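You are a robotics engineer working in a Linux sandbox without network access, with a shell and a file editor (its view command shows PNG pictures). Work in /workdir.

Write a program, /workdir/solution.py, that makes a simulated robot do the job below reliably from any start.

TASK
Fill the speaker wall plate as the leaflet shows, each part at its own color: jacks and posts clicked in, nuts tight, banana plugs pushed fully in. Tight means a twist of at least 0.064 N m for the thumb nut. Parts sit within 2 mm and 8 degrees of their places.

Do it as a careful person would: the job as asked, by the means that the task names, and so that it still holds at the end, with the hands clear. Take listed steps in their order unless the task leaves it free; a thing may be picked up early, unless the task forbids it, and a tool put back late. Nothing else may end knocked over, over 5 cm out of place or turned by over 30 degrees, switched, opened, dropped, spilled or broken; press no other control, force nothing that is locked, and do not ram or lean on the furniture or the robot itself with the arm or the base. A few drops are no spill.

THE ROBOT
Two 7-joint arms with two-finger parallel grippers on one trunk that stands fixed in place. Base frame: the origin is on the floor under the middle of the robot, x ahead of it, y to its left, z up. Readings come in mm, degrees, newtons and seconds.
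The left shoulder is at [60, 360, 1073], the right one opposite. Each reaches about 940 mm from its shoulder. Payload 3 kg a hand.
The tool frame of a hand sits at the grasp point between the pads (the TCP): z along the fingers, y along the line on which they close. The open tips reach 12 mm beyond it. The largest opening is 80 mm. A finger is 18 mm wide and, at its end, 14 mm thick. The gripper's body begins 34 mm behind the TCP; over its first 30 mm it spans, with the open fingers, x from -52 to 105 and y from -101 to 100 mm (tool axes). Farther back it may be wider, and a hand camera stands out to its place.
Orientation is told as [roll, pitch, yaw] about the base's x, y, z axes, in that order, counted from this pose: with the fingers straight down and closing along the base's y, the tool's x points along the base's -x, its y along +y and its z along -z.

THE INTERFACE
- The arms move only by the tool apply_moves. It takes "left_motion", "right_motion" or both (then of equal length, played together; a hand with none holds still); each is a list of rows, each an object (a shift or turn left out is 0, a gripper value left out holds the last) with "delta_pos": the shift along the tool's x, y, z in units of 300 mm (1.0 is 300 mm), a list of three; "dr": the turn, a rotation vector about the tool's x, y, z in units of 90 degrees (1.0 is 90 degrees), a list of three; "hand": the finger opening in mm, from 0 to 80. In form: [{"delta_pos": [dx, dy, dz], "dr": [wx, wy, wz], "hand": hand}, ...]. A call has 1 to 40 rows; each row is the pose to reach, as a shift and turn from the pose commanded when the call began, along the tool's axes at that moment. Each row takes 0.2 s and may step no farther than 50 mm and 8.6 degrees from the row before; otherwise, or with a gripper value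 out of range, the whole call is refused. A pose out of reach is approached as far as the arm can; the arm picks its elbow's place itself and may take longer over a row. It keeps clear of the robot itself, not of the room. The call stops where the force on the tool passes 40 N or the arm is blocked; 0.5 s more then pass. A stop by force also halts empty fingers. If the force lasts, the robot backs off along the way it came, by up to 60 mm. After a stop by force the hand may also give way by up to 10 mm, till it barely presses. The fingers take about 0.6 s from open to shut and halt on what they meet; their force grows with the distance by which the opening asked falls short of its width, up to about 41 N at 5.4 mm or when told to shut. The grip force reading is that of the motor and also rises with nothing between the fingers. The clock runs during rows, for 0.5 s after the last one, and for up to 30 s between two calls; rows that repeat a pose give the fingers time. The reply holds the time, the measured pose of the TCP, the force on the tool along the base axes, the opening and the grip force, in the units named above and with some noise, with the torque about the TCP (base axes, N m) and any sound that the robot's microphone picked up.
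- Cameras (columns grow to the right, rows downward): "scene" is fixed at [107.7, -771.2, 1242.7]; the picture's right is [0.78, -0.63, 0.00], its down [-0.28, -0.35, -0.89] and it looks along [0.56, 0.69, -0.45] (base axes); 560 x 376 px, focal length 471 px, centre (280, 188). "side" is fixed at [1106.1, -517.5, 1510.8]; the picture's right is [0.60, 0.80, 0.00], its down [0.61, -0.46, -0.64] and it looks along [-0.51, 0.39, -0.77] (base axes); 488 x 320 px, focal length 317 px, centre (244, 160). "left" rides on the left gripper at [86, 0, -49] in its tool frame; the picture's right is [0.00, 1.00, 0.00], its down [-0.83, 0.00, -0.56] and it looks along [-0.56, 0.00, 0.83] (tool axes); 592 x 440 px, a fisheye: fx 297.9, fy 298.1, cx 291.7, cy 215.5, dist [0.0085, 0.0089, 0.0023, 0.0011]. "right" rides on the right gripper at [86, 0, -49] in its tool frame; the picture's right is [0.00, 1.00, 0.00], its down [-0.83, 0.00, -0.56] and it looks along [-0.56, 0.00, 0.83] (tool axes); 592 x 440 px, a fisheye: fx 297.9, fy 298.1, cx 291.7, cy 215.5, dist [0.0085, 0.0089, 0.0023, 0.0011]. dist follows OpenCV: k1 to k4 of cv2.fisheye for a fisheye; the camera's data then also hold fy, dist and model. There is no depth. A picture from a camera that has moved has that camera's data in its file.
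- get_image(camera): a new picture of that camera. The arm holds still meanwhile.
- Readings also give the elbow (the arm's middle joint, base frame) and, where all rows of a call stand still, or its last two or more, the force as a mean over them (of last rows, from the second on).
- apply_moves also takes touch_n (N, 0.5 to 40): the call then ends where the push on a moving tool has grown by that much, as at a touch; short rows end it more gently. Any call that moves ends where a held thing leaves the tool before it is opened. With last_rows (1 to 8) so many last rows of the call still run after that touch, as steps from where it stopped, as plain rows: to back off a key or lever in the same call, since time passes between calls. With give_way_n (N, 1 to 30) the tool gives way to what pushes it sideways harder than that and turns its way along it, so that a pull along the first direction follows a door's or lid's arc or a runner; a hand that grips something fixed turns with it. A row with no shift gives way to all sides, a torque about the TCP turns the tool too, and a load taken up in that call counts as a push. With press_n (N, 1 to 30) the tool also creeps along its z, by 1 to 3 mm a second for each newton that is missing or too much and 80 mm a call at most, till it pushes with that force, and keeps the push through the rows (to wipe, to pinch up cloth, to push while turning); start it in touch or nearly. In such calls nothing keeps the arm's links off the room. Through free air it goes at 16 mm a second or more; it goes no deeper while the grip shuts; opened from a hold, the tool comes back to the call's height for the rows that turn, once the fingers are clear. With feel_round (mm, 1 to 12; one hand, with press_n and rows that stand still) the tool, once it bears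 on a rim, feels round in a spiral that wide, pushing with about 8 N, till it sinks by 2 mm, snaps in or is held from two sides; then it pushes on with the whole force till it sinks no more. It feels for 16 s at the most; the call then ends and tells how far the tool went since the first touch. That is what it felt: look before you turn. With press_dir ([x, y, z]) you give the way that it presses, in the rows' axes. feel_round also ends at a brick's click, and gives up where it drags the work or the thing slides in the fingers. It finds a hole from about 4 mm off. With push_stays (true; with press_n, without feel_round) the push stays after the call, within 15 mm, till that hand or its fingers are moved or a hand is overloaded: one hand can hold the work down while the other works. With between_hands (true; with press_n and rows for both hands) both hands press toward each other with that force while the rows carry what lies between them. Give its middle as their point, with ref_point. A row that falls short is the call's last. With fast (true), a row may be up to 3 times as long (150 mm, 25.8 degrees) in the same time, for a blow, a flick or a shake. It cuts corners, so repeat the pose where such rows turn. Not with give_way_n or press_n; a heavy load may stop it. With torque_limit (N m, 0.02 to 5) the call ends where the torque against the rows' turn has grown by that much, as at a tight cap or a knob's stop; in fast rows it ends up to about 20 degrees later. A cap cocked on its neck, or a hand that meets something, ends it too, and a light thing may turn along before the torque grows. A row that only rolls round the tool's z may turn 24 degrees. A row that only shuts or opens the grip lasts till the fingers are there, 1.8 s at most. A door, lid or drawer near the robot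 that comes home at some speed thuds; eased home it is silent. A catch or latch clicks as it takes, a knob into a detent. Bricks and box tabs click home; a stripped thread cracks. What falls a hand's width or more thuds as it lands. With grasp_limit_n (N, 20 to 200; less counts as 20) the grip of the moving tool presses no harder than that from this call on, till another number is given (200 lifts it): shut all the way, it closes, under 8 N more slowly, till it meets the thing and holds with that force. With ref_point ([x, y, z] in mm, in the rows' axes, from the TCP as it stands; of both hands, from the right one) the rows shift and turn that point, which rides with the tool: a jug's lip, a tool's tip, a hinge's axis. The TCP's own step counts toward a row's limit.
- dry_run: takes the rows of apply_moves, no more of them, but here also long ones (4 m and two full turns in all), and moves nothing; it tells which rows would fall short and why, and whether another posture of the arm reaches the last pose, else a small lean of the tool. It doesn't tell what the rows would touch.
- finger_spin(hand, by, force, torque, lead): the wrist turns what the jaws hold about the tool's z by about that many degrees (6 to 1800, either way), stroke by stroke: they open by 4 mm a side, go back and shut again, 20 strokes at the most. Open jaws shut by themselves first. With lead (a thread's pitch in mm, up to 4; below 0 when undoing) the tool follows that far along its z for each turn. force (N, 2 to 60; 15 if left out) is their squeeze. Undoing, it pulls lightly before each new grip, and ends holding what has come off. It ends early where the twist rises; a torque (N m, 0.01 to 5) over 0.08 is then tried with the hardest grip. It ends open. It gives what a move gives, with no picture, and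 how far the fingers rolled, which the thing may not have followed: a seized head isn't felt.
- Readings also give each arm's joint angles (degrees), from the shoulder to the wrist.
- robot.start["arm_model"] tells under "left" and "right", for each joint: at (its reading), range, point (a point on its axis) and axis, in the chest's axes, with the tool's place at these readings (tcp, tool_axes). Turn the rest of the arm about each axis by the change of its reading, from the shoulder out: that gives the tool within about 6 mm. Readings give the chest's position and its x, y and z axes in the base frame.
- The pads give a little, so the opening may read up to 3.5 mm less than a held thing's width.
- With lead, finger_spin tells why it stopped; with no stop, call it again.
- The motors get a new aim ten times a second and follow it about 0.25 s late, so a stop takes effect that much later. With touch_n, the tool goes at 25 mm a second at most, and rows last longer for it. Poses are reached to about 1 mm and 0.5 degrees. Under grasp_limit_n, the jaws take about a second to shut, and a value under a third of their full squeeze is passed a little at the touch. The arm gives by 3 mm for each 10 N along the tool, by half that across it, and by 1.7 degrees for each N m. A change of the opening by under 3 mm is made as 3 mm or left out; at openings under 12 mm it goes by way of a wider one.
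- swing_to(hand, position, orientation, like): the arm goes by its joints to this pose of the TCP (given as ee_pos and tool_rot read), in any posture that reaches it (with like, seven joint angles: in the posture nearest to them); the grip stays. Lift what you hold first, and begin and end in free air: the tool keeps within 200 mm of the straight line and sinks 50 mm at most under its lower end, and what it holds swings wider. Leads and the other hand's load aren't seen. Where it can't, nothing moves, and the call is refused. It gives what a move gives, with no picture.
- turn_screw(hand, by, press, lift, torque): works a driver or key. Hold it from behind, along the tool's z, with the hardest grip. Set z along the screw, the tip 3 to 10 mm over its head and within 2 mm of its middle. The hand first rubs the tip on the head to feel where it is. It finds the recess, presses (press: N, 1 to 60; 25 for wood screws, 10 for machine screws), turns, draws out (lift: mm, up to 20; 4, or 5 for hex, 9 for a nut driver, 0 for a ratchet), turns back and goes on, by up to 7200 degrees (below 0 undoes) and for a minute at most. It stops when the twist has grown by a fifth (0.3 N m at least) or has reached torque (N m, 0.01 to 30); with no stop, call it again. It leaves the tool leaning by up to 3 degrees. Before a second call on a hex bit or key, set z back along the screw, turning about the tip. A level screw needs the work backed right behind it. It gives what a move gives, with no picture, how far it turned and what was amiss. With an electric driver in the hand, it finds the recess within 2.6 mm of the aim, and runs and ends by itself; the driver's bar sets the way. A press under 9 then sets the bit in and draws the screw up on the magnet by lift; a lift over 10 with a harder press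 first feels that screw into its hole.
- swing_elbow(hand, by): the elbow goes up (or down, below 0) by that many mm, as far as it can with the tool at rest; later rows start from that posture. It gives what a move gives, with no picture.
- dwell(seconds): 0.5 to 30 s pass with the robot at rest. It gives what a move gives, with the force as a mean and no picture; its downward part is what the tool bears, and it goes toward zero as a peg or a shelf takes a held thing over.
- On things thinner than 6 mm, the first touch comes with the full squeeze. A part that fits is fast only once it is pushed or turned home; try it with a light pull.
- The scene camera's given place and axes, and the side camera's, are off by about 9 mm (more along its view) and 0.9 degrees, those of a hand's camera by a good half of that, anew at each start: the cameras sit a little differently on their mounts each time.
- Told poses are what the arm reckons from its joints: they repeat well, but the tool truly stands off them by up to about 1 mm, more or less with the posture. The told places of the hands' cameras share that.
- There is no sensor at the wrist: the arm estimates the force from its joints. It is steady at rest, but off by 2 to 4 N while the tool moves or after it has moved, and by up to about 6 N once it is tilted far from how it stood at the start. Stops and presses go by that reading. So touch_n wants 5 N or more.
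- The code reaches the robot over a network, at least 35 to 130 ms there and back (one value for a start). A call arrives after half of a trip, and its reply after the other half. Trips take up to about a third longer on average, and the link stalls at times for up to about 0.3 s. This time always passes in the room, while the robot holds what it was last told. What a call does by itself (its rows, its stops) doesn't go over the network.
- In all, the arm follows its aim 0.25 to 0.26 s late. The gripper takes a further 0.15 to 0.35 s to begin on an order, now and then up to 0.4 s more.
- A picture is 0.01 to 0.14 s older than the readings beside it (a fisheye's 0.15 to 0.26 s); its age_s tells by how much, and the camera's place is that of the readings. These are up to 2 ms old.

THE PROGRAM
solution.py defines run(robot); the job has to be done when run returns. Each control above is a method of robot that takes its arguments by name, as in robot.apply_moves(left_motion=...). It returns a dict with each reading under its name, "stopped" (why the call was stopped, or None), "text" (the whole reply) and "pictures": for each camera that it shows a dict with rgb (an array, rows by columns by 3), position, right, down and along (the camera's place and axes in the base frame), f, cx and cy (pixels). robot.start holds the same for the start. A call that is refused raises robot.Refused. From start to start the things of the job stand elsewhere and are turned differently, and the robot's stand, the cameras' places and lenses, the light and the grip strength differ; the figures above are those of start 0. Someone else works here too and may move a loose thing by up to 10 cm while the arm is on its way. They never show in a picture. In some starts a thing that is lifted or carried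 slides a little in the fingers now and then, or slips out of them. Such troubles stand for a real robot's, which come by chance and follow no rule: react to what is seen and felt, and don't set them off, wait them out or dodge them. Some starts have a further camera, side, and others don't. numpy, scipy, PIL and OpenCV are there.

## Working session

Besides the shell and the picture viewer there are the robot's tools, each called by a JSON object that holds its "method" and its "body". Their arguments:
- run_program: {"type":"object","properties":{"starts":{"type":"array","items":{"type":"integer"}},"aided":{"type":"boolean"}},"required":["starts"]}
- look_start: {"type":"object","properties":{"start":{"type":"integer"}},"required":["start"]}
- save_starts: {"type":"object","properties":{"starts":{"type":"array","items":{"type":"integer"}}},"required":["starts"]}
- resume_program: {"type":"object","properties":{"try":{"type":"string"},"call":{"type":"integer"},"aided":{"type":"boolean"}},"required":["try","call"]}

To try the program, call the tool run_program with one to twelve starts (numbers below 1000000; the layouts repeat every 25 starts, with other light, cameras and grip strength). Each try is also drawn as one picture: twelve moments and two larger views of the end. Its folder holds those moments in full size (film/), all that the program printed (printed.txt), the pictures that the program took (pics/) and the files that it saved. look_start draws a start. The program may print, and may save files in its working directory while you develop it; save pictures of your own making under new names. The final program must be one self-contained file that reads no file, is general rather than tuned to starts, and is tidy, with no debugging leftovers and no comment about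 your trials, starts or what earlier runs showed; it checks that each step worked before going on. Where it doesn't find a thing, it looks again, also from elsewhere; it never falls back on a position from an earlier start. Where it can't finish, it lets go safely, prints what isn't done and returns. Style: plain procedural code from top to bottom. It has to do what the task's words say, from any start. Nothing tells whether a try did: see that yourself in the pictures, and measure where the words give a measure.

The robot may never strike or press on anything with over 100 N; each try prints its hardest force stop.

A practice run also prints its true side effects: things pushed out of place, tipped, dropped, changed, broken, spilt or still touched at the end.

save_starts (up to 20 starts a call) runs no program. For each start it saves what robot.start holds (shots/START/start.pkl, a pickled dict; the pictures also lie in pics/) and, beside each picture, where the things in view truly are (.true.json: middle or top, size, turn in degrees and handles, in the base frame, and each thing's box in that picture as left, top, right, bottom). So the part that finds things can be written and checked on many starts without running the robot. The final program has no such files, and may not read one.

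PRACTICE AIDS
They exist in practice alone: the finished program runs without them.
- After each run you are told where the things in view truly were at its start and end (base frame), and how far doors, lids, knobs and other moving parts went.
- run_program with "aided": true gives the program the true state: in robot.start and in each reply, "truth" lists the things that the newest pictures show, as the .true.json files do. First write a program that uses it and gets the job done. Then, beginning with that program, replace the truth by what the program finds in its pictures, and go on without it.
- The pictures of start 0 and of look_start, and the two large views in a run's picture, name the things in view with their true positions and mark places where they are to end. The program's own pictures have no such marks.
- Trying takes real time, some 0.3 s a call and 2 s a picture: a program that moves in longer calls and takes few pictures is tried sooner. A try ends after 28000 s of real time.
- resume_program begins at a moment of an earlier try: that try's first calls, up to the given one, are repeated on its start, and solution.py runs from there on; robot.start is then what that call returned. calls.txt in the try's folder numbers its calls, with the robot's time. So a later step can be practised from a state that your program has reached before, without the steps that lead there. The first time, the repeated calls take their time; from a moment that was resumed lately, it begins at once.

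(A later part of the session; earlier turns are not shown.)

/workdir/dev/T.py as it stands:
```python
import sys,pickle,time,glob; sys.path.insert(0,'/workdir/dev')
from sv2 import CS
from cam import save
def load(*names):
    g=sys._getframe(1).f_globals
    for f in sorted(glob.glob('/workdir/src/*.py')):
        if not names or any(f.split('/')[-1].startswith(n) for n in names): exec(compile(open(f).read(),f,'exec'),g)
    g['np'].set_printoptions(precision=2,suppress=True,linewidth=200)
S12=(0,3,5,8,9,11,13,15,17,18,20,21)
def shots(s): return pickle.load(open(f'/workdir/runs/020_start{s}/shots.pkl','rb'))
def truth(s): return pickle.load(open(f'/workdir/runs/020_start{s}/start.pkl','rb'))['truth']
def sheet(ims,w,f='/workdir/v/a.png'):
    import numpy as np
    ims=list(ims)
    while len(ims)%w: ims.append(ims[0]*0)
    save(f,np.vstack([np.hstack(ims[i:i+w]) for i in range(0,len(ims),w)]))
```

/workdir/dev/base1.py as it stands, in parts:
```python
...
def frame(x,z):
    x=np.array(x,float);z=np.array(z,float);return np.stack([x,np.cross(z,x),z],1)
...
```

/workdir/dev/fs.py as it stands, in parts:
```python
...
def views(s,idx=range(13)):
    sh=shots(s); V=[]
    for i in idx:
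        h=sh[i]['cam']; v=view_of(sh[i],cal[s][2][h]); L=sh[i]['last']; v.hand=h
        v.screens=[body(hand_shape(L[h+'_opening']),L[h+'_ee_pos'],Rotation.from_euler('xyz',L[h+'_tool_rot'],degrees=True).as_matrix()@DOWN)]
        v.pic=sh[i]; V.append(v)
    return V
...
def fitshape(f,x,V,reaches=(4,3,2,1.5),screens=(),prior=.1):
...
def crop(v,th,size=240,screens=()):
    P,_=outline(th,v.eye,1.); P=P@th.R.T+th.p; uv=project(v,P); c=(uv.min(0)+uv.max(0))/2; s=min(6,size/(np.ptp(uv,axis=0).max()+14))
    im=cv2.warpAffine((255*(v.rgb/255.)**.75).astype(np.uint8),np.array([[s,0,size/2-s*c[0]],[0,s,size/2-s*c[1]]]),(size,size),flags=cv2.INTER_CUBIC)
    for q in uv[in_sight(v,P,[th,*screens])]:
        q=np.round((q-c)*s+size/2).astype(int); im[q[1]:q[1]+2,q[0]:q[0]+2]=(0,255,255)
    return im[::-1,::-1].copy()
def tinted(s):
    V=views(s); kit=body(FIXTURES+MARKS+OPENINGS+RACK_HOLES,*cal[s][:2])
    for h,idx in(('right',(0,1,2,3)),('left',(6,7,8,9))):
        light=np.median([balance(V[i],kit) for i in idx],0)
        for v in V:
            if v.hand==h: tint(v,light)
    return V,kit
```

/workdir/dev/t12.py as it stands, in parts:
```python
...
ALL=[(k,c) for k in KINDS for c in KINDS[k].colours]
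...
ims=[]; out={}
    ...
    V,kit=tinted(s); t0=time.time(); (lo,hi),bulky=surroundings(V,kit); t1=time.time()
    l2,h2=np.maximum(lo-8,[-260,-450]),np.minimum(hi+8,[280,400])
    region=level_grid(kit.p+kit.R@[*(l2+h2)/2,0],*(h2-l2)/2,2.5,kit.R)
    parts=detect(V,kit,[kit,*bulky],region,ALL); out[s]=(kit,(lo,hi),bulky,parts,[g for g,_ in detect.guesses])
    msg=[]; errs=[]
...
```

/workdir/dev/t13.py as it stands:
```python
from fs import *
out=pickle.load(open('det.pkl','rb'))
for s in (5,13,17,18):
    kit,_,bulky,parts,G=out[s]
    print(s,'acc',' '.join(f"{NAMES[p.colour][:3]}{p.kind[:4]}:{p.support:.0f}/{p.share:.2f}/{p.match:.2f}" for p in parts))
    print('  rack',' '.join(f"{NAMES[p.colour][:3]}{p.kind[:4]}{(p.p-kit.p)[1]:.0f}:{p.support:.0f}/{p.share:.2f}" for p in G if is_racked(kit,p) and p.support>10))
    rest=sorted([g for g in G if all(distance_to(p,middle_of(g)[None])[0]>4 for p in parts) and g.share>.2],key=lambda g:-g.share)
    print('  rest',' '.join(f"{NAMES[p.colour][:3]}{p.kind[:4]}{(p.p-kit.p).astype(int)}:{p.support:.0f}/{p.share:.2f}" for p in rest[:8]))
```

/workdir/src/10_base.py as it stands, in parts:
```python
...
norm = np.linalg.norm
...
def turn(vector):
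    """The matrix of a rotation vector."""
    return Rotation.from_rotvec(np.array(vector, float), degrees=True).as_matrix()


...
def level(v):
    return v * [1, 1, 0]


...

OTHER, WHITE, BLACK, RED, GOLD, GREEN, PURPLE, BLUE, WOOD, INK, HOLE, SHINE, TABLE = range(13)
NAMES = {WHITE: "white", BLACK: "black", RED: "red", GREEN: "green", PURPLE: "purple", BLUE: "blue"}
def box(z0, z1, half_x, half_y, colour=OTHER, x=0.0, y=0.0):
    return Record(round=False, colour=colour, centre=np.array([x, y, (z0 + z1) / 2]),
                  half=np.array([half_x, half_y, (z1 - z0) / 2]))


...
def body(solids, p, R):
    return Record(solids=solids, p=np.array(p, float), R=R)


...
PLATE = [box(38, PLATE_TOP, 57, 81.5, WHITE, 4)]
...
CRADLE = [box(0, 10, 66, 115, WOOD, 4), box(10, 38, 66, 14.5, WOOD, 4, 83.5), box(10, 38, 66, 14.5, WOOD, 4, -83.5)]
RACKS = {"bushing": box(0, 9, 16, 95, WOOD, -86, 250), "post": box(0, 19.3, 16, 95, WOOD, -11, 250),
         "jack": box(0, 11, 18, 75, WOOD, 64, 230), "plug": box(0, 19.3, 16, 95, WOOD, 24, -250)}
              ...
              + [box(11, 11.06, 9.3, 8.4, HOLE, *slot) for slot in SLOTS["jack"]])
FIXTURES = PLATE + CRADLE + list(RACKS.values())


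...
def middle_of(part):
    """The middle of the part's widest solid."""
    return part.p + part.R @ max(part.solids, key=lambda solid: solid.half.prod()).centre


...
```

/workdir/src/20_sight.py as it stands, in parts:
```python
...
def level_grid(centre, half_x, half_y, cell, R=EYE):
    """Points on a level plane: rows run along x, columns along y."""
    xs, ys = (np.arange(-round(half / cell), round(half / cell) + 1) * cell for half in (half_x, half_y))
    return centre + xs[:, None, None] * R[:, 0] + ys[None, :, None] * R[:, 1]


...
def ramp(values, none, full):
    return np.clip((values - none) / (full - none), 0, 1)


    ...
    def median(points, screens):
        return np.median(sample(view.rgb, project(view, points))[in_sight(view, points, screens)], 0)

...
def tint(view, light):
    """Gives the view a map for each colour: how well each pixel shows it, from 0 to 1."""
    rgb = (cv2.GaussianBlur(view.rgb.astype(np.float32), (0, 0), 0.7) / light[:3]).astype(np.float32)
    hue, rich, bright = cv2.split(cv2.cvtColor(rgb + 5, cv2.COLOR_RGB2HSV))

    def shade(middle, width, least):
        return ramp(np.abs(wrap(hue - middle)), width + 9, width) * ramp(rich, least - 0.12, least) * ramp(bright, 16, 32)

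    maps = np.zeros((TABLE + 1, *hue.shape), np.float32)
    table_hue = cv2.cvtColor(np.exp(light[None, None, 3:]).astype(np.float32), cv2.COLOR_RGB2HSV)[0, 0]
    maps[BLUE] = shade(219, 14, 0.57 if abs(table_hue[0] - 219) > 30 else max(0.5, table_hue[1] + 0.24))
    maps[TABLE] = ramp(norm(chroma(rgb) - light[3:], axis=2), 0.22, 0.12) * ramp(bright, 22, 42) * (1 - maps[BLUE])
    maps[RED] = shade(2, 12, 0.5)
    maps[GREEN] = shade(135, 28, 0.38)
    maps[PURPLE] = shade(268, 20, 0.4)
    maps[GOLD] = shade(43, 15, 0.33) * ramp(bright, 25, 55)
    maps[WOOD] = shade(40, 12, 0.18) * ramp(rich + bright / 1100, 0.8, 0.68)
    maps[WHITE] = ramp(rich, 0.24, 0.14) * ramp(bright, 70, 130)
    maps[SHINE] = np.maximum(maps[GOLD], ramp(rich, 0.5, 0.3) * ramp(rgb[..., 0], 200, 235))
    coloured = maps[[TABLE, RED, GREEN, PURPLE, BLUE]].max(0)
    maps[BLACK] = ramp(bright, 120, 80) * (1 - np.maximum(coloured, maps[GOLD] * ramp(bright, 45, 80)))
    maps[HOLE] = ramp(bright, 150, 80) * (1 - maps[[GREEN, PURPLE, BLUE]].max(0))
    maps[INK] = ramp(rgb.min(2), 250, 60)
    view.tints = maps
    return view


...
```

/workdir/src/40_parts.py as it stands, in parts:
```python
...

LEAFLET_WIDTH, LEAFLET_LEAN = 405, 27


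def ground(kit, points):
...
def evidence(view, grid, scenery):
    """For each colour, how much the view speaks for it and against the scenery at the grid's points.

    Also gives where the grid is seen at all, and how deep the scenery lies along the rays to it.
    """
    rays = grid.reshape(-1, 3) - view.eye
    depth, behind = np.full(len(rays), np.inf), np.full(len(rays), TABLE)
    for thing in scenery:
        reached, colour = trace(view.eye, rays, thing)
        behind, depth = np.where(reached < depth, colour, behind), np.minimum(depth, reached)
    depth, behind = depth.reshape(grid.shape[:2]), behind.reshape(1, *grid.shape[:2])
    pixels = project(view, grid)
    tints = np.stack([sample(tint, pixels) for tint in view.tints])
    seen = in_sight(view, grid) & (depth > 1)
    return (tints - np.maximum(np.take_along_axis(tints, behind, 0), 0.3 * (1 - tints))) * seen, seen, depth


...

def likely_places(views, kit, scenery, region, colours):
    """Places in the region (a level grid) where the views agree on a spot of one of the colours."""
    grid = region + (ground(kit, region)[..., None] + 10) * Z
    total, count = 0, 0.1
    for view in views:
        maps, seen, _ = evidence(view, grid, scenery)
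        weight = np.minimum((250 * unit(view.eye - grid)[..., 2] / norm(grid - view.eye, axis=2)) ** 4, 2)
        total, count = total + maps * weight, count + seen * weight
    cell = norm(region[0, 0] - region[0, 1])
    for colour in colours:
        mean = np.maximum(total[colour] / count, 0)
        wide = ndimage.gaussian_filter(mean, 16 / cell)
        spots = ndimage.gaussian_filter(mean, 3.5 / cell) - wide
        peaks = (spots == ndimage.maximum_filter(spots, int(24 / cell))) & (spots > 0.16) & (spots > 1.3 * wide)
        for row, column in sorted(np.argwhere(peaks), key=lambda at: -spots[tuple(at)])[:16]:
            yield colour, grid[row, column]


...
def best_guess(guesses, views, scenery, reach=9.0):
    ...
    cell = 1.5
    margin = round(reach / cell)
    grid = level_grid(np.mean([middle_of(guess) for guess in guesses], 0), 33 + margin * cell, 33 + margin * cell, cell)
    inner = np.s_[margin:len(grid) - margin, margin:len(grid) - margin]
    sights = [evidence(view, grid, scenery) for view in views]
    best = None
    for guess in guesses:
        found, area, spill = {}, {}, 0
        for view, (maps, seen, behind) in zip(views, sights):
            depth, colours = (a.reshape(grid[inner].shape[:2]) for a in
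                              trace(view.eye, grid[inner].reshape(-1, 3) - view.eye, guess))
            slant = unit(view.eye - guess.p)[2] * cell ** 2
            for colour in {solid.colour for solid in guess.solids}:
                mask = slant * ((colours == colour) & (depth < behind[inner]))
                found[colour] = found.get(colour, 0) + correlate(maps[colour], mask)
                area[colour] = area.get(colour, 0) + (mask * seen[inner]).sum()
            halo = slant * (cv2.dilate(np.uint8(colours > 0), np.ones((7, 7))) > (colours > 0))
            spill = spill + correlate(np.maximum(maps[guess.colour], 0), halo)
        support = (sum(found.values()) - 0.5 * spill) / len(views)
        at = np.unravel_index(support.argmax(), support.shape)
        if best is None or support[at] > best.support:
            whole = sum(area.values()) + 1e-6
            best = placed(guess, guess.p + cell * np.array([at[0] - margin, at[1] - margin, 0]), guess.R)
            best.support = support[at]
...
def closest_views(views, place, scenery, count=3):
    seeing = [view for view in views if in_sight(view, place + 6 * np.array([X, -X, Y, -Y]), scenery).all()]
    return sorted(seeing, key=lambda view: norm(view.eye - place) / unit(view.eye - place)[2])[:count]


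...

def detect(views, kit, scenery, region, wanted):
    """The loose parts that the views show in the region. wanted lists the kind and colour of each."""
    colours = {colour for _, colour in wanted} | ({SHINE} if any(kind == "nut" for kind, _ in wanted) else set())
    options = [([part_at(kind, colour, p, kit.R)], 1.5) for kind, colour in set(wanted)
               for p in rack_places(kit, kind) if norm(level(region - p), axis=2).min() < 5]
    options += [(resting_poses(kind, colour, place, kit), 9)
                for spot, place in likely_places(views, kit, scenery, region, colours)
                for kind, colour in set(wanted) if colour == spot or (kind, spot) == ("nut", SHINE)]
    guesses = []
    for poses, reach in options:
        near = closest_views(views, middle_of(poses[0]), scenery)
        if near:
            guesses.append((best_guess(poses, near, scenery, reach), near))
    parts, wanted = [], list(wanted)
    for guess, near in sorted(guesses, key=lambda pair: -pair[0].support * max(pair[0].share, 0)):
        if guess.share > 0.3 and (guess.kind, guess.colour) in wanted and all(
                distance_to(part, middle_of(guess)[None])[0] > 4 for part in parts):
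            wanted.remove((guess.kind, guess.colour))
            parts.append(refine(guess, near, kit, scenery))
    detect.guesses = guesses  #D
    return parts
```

```bash
cd /workdir; python3 - <<'E'
s=open('src/10_base.py').read()
s=s.replace("WOOD, INK, HOLE, SHINE, TABLE = range(13)","WOOD, LIT_WOOD, INK, HOLE, SHINE, TABLE = range(14)")
s=s.replace('''FIXTURES = PLATE + CRADLE + list(RACKS.values())
''','''RACK_TOPS = [box(2 * rack.half[2], 2 * rack.half[2] + 0.03, *rack.half[:2], LIT_WOOD, *rack.centre[:2])
             for rack in RACKS.values()]
FIXTURES = PLATE + CRADLE + list(RACKS.values())
''')
open('src/10_base.py','w').write(s)
s=open('src/20_sight.py').read()
s=s.replace('''    maps[WHITE] =''','''    maps[LIT_WOOD] = maps[WOOD] * ramp(bright, 70, 110)
    maps[WHITE] =''')
open('src/20_sight.py','w').write(s)
s=open('src/40_parts.py').read()
s=s.replace('''    return (tints - np.maximum(np.take_along_axis(tints, behind, 0), 0.3 * (1 - tints))) * seen, seen, depth
''','''    telling = np.ones(tints.shape, np.float32) * seen
    for colour, alike in LOOK_ALIKES.items():
        telling[colour] *= np.where(np.isin(behind[0], alike), 0.3, 1)
    return (tints - np.maximum(np.take_along_axis(tints, behind, 0), 0.3 * (1 - tints))) * seen, telling, depth
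''')
s=s.replace("Also gives where the grid is seen at all,","Also gives how much it could speak for it at most,")
s=s.replace("LEAFLET_WIDTH, LEAFLET_LEAN = 405, 27\n","""LEAFLET_WIDTH, LEAFLET_LEAN = 405, 27
LOOK_ALIKES = {GOLD: [WOOD, LIT_WOOD], SHINE: [WOOD, LIT_WOOD, WHITE], WHITE: [WHITE], BLACK: [HOLE, INK], HOLE: [HOLE]}
""")
s=s.replace("maps, seen, _ = evidence(view, grid, scenery)","maps, telling, _ = evidence(view, grid, scenery)").replace("count + seen * weight","count + telling[OTHER] * weight")
s=s.replace("(maps, seen, behind) in","(maps, telling, behind) in").replace("(mask * seen[inner]).sum()","(mask * telling[colour][inner]).sum()")
s=s.replace("def detect(views, kit, scenery, region, wanted):","def detect(views, kit, scenery, low, high, wanted):")
s=s.replace('''    """The loose parts that the views show in the region. wanted lists the kind and colour of each."""
''','''    """The loose parts that the views show between two corners, given in the kit's frame.

    wanted lists the kind and colour of each part that may be there.
    """
    def inside(place):
        local = ((place - kit.p) @ kit.R)[:2]
        return ((local > low) & (local < high)).all()

    region = level_grid(kit.p + kit.R @ [*(low + high) / 2, 0], *(high - low) / 2 + 8, 2.5, kit.R)
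''')
s=s.replace("if norm(level(region - p), axis=2).min() < 5]","if inside(p)]")
s=s.replace("likely_places(views, kit, scenery, region, colours)\n                for","likely_places(views, kit, scenery, region, colours) if inside(place)\n                for")
s=s.replace("if guess.share > 0.3 and (guess.kind","if guess.share > 0.3 and inside(middle_of(guess)) and (guess.kind")
s=s.replace("[:16]:","[:30]:")
open('src/40_parts.py','w').write(s)
s=open('dev/t12.py').read()
s=s.replace("l2,h2=np.maximum(lo-8,[-260,-450]),np.minimum(hi+8,[280,400])","l2,h2=np.maximum(lo+3,[-260,-450]),np.minimum(hi+2,[280,400])").replace("[kit,*bulky],region,ALL","[kit,*bulky],l2,h2,ALL")
open('dev/t12.py','w').write(s)
E
sed -i 's/FIXTURES+MARKS+OPENINGS+RACK_HOLES/FIXTURES+MARKS+OPENINGS+RACK_HOLES+RACK_TOPS/' dev/fs.py; cd dev; python3 t12.py 0,3,5,8,9,11,13,15,17,18,20,21 | cut -c1-420; python3 t13.py; cat > t14.py <<'E'
from fs import *
out=pickle.load(open('det.pkl','rb')); ims=[]
for s in S12:
    kit,_,bulky,parts,G=out[s]; V=views(s)
    for p in parts:
        if p.kind=='jack':
            v=closest_views(V,middle_of(p),[kit])[0]; im=crop(v,p,200,[kit]); cv2.putText(im,f"{s} {math.degrees(math.acos(p.R[2,2])):.0f} {p.share:.2f}",(3,14),0,.5,(255,255,0)); ims.append(im)
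sheet(ims,9)
E
python3 t14.py
```

```text
0 18 t 0.5 14.8 n 97 minshare 0.35 minmatch 0.42 false 0.28 err [-0.98 -0.38 -0.01] [0.55 0.51 0.54] ['plug[  24 -180   27] e[-1.7  -1.52 -0.42] tilt 2/0']
3 18 t 0.5 17.8 n 122 minshare 0.41 minmatch 0.35 false 0.41 err [ 0.65 -0.47  0.05] [0.44 0.53 0.68] ['bushing[ 64 328   7] e[0.02 0.59 2.23] tilt 56/0', 'bushing[-191  -32    7] e[ 1.62 -1.41  0.17] tilt 0/0', 'bushing[  36 -127    7] e[ 0.15 -0.64  0.96] tilt 8/0', 'post[-45 349   9] e[ 0.32 -1.4  -0.46] tilt 85/90']
5 19 t 0.5 19.9 n 149 minshare 0.41 minmatch 0.41 false 0.24 err [ 0.73  0.27 -0.12] [0.39 0.44 0.39] []
8 19 t 0.5 17.4 n 125 minshare 0.47 minmatch 0.53 false 0.12 err [-0.16 -0.15 -0.27] [0.6  0.5  0.44] ['post[-74 139   9] e[ 0.12 -0.36 -2.42] tilt 90/90']
9 17 t 0.5 15.6 n 111 minshare 0.35 minmatch 0.36 false 0.41 err [ 0.01  0.23 -0.19] [0.39 0.5  0.44] ['bushing[-114  303    7] e[  53.98 -141.63    1.58] tilt 10/0', 'post[-122  354    9] e[146.62 -64.9   -0.56] tilt 88/90']
11 18 t 0.5 14.6 n 104 minshare 0.50 minmatch 0.27 false 0.24 err [-0.06 -0.35  0.2 ] [0.55 0.54 0.35] ['bushing[-137  299    7] e[ 0.86 -4.19  3.46] tilt 90/0', 'bushing[ 82 339   7] e[5.36 4.72 3.46] tilt 90/0']
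13 18 t 0.5 16.9 n 117 minshare 0.42 minmatch 0.27 false 0.30 err [-0.52  0.5   0.02] [0.67 0.45 0.49] []
15 18 t 0.5 19.4 n 148 minshare 0.32 minmatch 0.36 false 0.04 err [ 0.29  0.36 -0.14] [0.57 0.76 0.42] ['bushing[ 17 160   7] e[ 1.05  0.26 -1.95] tilt 4/0', 'bushing[-167  280    7] e[ -18.85 -121.33   -0.8 ] tilt 0/0']
17 16 t 0.5 15.4 n 110 minshare 0.41 minmatch 0.24 false 0.28 err [ 0.09 -0.16 -0.19] [0.71 0.75 0.42] ['plug[  23 -272   27] e[ 0.44 45.29 -0.43] tilt 3/0', 'bushing[168 288   7] e[-1.23 -1.63 -0.08] tilt 1/0', 'bushing[-183   13    7] e[1.78 1.14 0.23] tilt 0/0', 'post[-11 227  22] e[ 34.8   71.48 -14.12] tilt 90/0']
18 19 t 0.5 16.1 n 118 minshare 0.34 minmatch 0.39 false 0.41 err [-0.38 -0.62  0.13] [0.59 0.65 0.31] ['post[-43 346   9] e[-0.67 -1.78 -0.94] tilt 89/90']
20 19 t 0.5 17.7 n 124 minshare 0.37 minmatch 0.23 false 0.19 err [ 0.2   0.47 -0.16] [0.53 0.53 0.4 ] ['post[ 23 160   9] e[-0.31  2.22 -1.21] tilt 88/90']
21 19 t 0.5 17.7 n 131 minshare 0.42 minmatch 0.37 false 0.25 err [0.28 0.49 0.16] [0.59 0.36 0.49] ['bushing[-179   90    7] e[ 3.19 -0.5   3.55] tilt 90/0', 'post[  9 139   9] e[-0.82  0.9  -1.91] tilt 89/90']
5 acc blujack:490/0.83/0.45 grejack:476/0.78/0.48 purjack:469/0.72/0.41 whibush:333/0.88/0.60 whibush:320/0.89/0.75 whibush:327/0.86/0.54 whibush:310/0.82/0.66 blapost:296/0.74/0.65 blapost:281/0.67/0.58 redplug:221/0.78/0.66 rednut:242/0.71/0.54 rednut:230/0.71/0.63 blanut:231/0.66/0.60 redpost:193/0.78/0.61 blanut:213/0.60/0.47 redplug:191/0.65/0.66 blaplug:172/0.58/0.65 redpost:152/0.61/0.48 blaplug:112/0.41/0.61
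  rack redplug-227:221/0.78 redplug-319:191/0.65 blaplug-181:172/0.58 blaplug-273:112/0.41 redpost181:152/0.61 redpost273:193/0.78
  rest blanut[  89 -450    8]:65/0.24
13 acc blujack:506/0.88/0.42 redpost:356/0.86/0.52 whibush:329/0.86/0.41 whibush:322/0.86/0.27 whibush:322/0.85/0.44 redpost:329/0.78/0.53 whibush:283/0.78/0.55 purjack:363/0.60/0.38 blapost:299/0.70/0.49 blapost:284/0.68/0.53 rednut:257/0.74/0.63 redplug:218/0.76/0.60 blanut:210/0.63/0.52 rednut:212/0.60/0.55 redplug:188/0.63/0.65 blaplug:175/0.57/0.53 blanut:178/0.51/0.56 blaplug:119/0.42/0.70
  rack redplug-227:218/0.76 redplug-319:188/0.63 blaplug-181:175/0.57 blaplug-272:119/0.42
  rest blanut[  90 -450    8]:78/0.30
17 acc grejack:441/0.74/0.52 redpost:349/0.86/0.60 whibush:330/0.88/0.74 redpost:346/0.80/0.49 whibush:319/0.85/0.66 whibush:317/0.83/0.48 whibush:281/0.75/0.42 blujack:317/0.53/0.24 blanut:233/0.67/0.41 rednut:215/0.63/0.46 rednut:205/0.60/0.35 redplug:172/0.68/0.50 blanut:197/0.56/0.46 redplug:146/0.50/0.57 blapost:117/0.50/0.51 blaplug:124/0.41/0.36
  rack redplug-229:172/0.68 redplug-319:146/0.50 blaplug-183:124/0.41 blaplug-273:78/0.28 blapost227:39/0.18 blapost319:117/0.50
  rest blaplug[  23 -273   20]:78/0.28 blanut[  87 -450    8]:59/0.23 blanut[-10 227  19]:46/0.21 rednut[ -2 115   0]:88/0.21 purjack[ 62 277  28]:101/0.20
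18 acc blujack:505/0.82/0.39 purjack:462/0.72/0.42 grejack:407/0.77/0.45 whibush:332/0.88/0.62 whibush:329/0.87/0.60 whibush:321/0.84/0.58 whibush:312/0.80/0.57 redpost:298/0.76/0.58 rednut:248/0.77/0.55 rednut:233/0.66/0.55 blapost:241/0.63/0.56 redpost:191/0.79/0.61 blanut:211/0.61/0.68 blanut:204/0.61/0.54 redplug:169/0.70/0.52 redplug:156/0.52/0.69 blapost:129/0.58/0.70 blaplug:149/0.49/0.46 blaplug:95/0.34/0.67
  rack redplug-227:169/0.70 redplug-317:156/0.52 blaplug-179:149/0.49 blaplug-273:95/0.34 redpost273:191/0.79 blapost227:129/0.58
  rest blapost[  88 -451    8]:105/0.41 blanut[  90 -450    8]:100/0.39 blanut[  91 -450    8]:94/0.36 blanut[ 113 -442    8]:52/0.22
```

View /workdir/v/a.png

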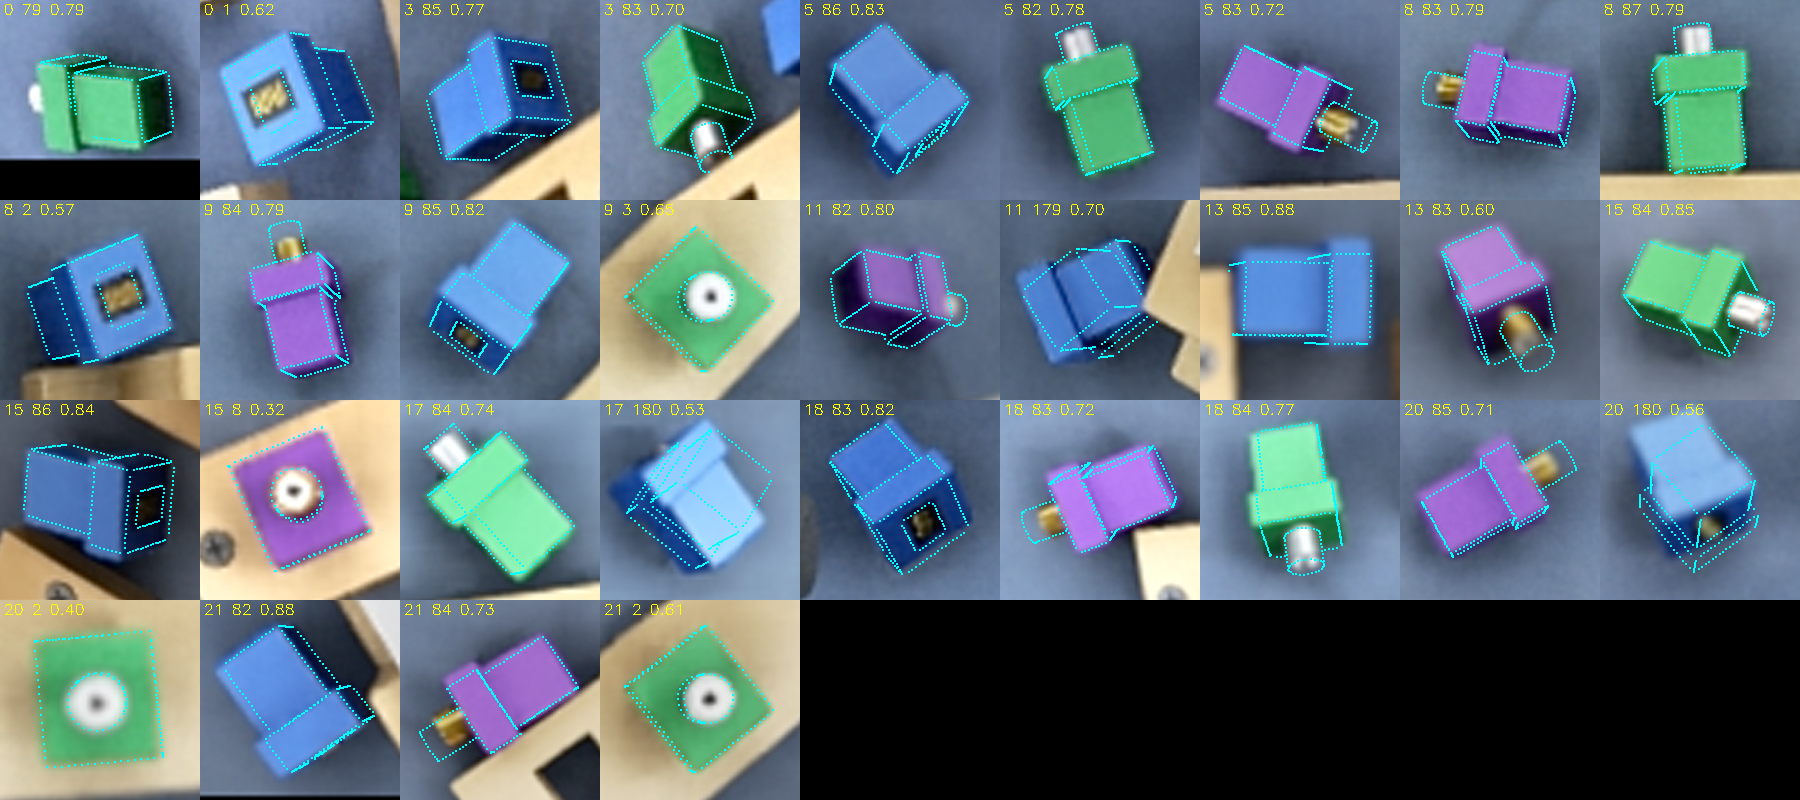

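```bash
cd /workdir/dev; cat > t15.py <<'E'
from fs import *
out=pickle.load(open('det.pkl','rb')); R_={}
for s in S12:
    kit,_,bulky,parts,G=out[s]; V=views(s)
    for p in parts:
        near=closest_views(V,middle_of(p),[kit],5)
        if len(near)<4 or p.match<.4 or norm(near[2].eye-p.p)>260: continue
        mv=lambda x:(p.p+x[:3],turn(x[3:6])@p.R); tilt=math.degrees(math.acos(p.R[2,2]))
        if p.kind=='jack' and 70<tilt<100:
            n=[] if p.colour==BLUE else [16.1,3.9]
            f=lambda x:body([box(-x[6],0,x[7],x[8]),box(0,x[9],x[10],x[11])]+([rod(x[9],x[12],x[13])] if n else []),*mv(x)); x0=[17.6,7.7,7.7,8.1,9.5,9.5]+n
        elif p.kind=='post' and tilt>70:
            f=lambda x:body([rod(-x[6],0,x[7]),rod(0,x[8],x[9]),rod(x[8],x[10],x[11])],*mv(x)); x0=[22.1,3.2,9.4,8.5,23.1,4.1]
        elif p.kind=='nut':
            f=lambda x:body([rod(0,x[6],x[7]),rod(x[6],x[8],x[9]),rod(x[8],x[8]+.05,x[10])],level(p.p+x[:3])+740*Z,EYE); x0=[15.1,8.6,17.2,8.2,3.3]
        elif p.kind=='bushing' and tilt<3:
            f=lambda x:body([rod(0,x[6],x[7]),rod(x[6],x[8],x[9]),rod(x[8],x[8]+.05,x[10])],level(p.p+x[:3])+740*Z,EYE); x0=[6.2,6.4,14.1,10.5,3.5]
        elif p.kind=='plug':
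            f=lambda x:body([rod(20,x[6],x[7]),rod(x[6],x[8],x[9])],level(p.p+x[:3])+740*Z,EYE); x0=[25.1,5,52.1,6.2]
        else: continue
        x=fitshape(f,[0]*6+x0,near,screens=[kit],reaches=(4,3,3,2,2,1.5)); b=f(x)
        if p.kind=='jack': print(s,NAMES[p.colour],x[6:],'z %.1f tilt %.1f'%(b.p[2]-740,math.degrees(math.acos(b.R[2,2]))))
        else: R_.setdefault(p.kind,[]).append(np.r_[x[6:],b.p[2]-740])
for k,r in R_.items(): print(k,len(r),np.median(r,0),np.std(r,0))
E
python3 t15.py
```

```text
9 blue [18.66  6.88  8.4   7.75  8.24 10.24] z 9.7 tilt 81.8
21 blue [18.29  8.36  8.25  8.04  9.91 10.35] z 5.0 tilt 82.9
21 purple [17.96  3.9   8.24  8.75  7.31 10.55 16.01  3.24] z 12.6 tilt 84.2
bushing 10 [11.7   5.44 13.01 11.37  3.5   0.  ] [3.42 1.78 1.01 0.12 0.1  0.  ]
nut 3 [16.35  8.76 16.26  8.86  3.3   0.  ] [0.69 0.16 0.69 0.18 0.26 0.  ]
post 6 [21.42  2.88  8.53  8.58 22.76  3.4   8.98] [0.17 0.24 0.5  0.62 0.18 0.42 0.4 ]
```

```bash
cd /workdir; ls src dev runs | head -120; cat src/10_base.py src/15_hand.py
```

```text
dev:
T.py
ba.py
ba2.py
ba8.pkl
base0.py
base1.py
cal.pkl
cam.py
det.pkl
e1.py
e10.py
e11.py
e12.py
e13.py
e14.py
e15.py
e16.py
e17.py
e18.py
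e19.py
e2.py
e20.py
e21.py
e22.py
e23.py
e24.py
e25.py
e26.py
e27.py
e28.py
e3.py
e4.py
e5.py
e6.py
e7.py
e8.py
e9.py
edgefit.py
far.py
fitfix.py
fitk.py
fitk2.py
fitparts.py
fs.py
hand.py
kdata.pkl
lay.py
lay2.py
lg.sh
px.pkl
sv.py
sv2.py
sv3.py
t1.py
t10.py
t11.py
t12.py
t13.py
t14.py
t15.py
t2.py
t3.py
t4.py
t5.py
t6.py
t7.py
t8.py
t9.py
vs.py

runs:
003_start4
004_start8
005_start8
006_start8
007_start8
008_start22
009_start22
010_start22
011_start22
012_start22
013_start22
014_start22
015_start22
016_start22
017_start22
018_start22
019_start22
020_start0
020_start11
020_start13
020_start15
020_start17
020_start18
020_start20
020_start21
020_start3
020_start5
020_start8
020_start9
021_start22
022_start22
023_start22
024_start22
025_start22
026_start22
027_start22
028_start22
029_start22
030_start22
031_start13
031_start17
031_start20
031_start9
032_start22

src:
10_base.py
15_hand.py
"""Fills a speaker wall plate: jacks, bushings, binding posts, thumb nuts, banana plugs.

Lengths are in mm, angles in degrees, forces in N. A pose is a point p and a matrix R
whose columns are the axes, both in the robot's base frame.
"""
import itertools
import math
from types import SimpleNamespace as Record

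import cv2
import numpy as np
from scipy import ndimage
from scipy.optimize import least_squares
from scipy.spatial.transform import Rotation

# ------------------------------------------------------------------ geometry

X, Y, Z = np.eye(3)
EYE = np.eye(3)
DOWN = np.diag([-1.0, 1.0, -1.0])
norm = np.linalg.norm


def unit(v):
    return v / (norm(v, axis=-1, keepdims=True) + 1e-12)


def turn(vector):
    """The matrix of a rotation vector."""
    return Rotation.from_rotvec(np.array(vector, float), degrees=True).as_matrix()


def turn_of(R):
    """The rotation vector of a matrix."""
    return Rotation.from_matrix(R).as_rotvec(degrees=True)


def axes_from(x, z):
    z = unit(z)
    x = unit(x - z * (x @ z))
    return np.stack([x, np.cross(z, x), z], 1)


def heading(v):
    return math.degrees(math.atan2(v[1], v[0]))


def wrap(angle):
    return (angle + 180) % 360 - 180


def level(v):
    return v * [1, 1, 0]


# ------------------------------------------------------------------ the things of the job

OTHER, WHITE, BLACK, RED, GOLD, GREEN, PURPLE, BLUE, WOOD, LIT_WOOD, INK, HOLE, SHINE, TABLE = range(14)
NAMES = {WHITE: "white", BLACK: "black", RED: "red", GREEN: "green", PURPLE: "purple", BLUE: "blue"}


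def box(z0, z1, half_x, half_y, colour=OTHER, x=0.0, y=0.0):
    return Record(round=False, colour=colour, centre=np.array([x, y, (z0 + z1) / 2]),
                  half=np.array([half_x, half_y, (z1 - z0) / 2]))


def rod(z0, z1, radius, colour=OTHER, x=0.0, y=0.0):
    solid = box(z0, z1, radius, radius, colour, x, y)
    solid.round = True
    return solid


def body(solids, p, R):
    return Record(solids=solids, p=np.array(p, float), R=R)


# The kit, in its own frame: the origin is on the table under the middle of the plate.
PLATE_TOP = 44.5
JACK_HOLES = [(GREEN, -33, 0), (PURPLE, 0, 0), (BLUE, 33, 0)]
POST_HOLES = [(RED, 24, 52), (BLACK, -24, 52), (RED, 24, -52), (BLACK, -24, -52)]
PLATE = [box(38, PLATE_TOP, 57, 81.5, WHITE, 4)]
MARKS = ([rod(PLATE_TOP, PLATE_TOP + 0.02, 14.25, INK, x, y) for _, x, y in POST_HOLES]
         + [rod(PLATE_TOP, PLATE_TOP + 0.04, 12.05, WHITE, x, y) for _, x, y in POST_HOLES]
         + [box(PLATE_TOP, PLATE_TOP + 0.02, 6.9, 2.9, INK, x, y)
            for _, x, _ in JACK_HOLES for y in (-16, 16)])
OPENINGS = ([rod(PLATE_TOP, PLATE_TOP + 0.06, 7.1, HOLE, x, y) for _, x, y in POST_HOLES]
            + [box(PLATE_TOP, PLATE_TOP + 0.06, 8.3, 7.4, HOLE, x, y) for _, x, y in JACK_HOLES])
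CRADLE = [box(0, 10, 66, 115, WOOD, 4), box(10, 38, 66, 14.5, WOOD, 4, 83.5), box(10, 38, 66, 14.5, WOOD, 4, -83.5)]
RACKS = {"bushing": box(0, 9, 16, 95, WOOD, -86, 250), "post": box(0, 19.3, 16, 95, WOOD, -11, 250),
         "jack": box(0, 11, 18, 75, WOOD, 64, 230), "plug": box(0, 19.3, 16, 95, WOOD, 24, -250)}
SLOTS = {"bushing": [(-86, 181 + 46 * i) for i in range(4)], "post": [(-11, 181 + 46 * i) for i in range(4)],
         "jack": [(64, 182.5 + 47.5 * i) for i in range(3)], "plug": [(24, -181 - 46 * i) for i in range(4)]}
RACK_HOLES = ([rod(9, 9.06, 7.5, HOLE, *slot) for slot in SLOTS["bushing"]]
              + [rod(19.3, 19.36, 4.3, HOLE, *slot) for slot in SLOTS["post"]]
              + [box(11, 11.06, 9.3, 8.4, HOLE, *slot) for slot in SLOTS["jack"]])
RACK_TOPS = [box(2 * rack.half[2], 2 * rack.half[2] + 0.03, *rack.half[:2], LIT_WOOD, *rack.centre[:2])
             for rack in RACKS.values()]
FIXTURES = PLATE + CRADLE + list(RACKS.values())


def jack_shape(colour):
    solids = [box(-17.5, 0, 8.2, 7.3, colour), box(0, 8.3, 10, 9, colour)]
    if colour == BLUE:
        return solids + [box(8.3, 8.35, 5.8, 4, HOLE)]
    return solids + [rod(8.3, 16.6, 4.3, WHITE) if colour == GREEN else rod(8.3, 20, 4.2, GOLD)]


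def post_shape(colour):
    return [rod(-22, 0, 3.2, GOLD), rod(0, 9.5, 8.5, colour), rod(9.5, 23, 4.1, GOLD), rod(23, 23.05, 2.2, HOLE)]


def bushing_shape(colour):
    return [rod(-6.2, 0, 6.4, colour), rod(0, 7.8, 10.5, colour), rod(7.8, 7.85, 3.5, HOLE)]


def nut_shape(colour):
    return [rod(0, 16, 8.6, colour), rod(16, 17.2, 8.2, SHINE), rod(17.2, 17.25, 3.3, HOLE)]


def plug_shape(colour):
    return [rod(-19, 0, 2, GOLD), rod(0, 5, 5, GOLD), rod(5, 32, 6.2, colour)]


# Each part's origin lies on its axis, at the shoulder on which it rests when it is home. z points up.
# foot: its lower end. in_rack: the origin's height in its rack. tilts: how it can rest on the table.
KINDS = {
    "jack": Record(shape=jack_shape, colours=[GREEN, PURPLE, BLUE], foot=-17.5, in_rack=17.5, tilts=(0, 84, 180)),
    "bushing": Record(shape=bushing_shape, colours=[WHITE] * 4, foot=-6.2, in_rack=9, tilts=(0, 56, 90, 180)),
    "post": Record(shape=post_shape, colours=[RED, BLACK] * 2, foot=-22, in_rack=22, tilts=(90,)),
    "nut": Record(shape=nut_shape, colours=[RED, BLACK] * 2, foot=0, in_rack=None, tilts=(0, 90, 180)),
    "plug": Record(shape=plug_shape, colours=[RED, BLACK] * 2, foot=-19, in_rack=20, tilts=(90,)),
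}


def part_at(kind, colour, p, R):
    return Record(kind=kind, colour=colour, solids=KINDS[kind].shape(colour), p=np.array(p, float), R=R)


def placed(thing, p, R):
    return Record(**{**vars(thing), "p": np.array(p, float), "R": R})


def overhang(solids, up):
    """How far the solids reach below their origin, given the way up in their frame."""
    return max(solid.half[2] * abs(up[2]) - solid.centre @ up
               + (solid.half[0] * norm(up[:2]) if solid.round else solid.half[:2] @ np.abs(up[:2]))
               for solid in solids)


def middle_of(part):
    """The middle of the part's widest solid."""
    return part.p + part.R @ max(part.solids, key=lambda solid: solid.half.prod()).centre


def distance_to(thing, points):
    """How far each point is from the thing; below 0 inside it."""
    local = (points - thing.p) @ thing.R
    nearest = np.full(len(points), np.inf)
    for solid in thing.solids:
        offset = np.abs(local - solid.centre)
        if solid.round:
            offset[:, :2] = np.hypot(offset[:, 0], offset[:, 1])[:, None] * [1, 0] - [0, 1e3]
        beyond = offset - solid.half
        nearest = np.minimum(nearest, norm(np.maximum(beyond, 0), axis=1) + np.minimum(beyond.max(1), 0))
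    return nearest


# ------------------------------------------------------------------ the hand's shape

TIP = 12.3  # how far the finger tips reach beyond the tool point


def hand_shape(opening):
    solids = [box(-115, -35, 26, 101), box(-84, -44, 13, 17, x=-40), box(-85, -44, 18, 14, x=95),
              box(-125, -80, 35, 14, x=60), rod(-260, -105, 48), rod(-290, -150, 62, x=-30)]
    for side in (1, -1):
        solids += [box(-6.5, TIP, 9, 7, y=side * (opening / 2 + 7)),
                   box(-20, -6.5, 10, 9, y=side * (opening / 2 + 11)),
                   box(-35, -20, 10.5, 11, y=side * (opening / 2 + 15))]
    return solids
```

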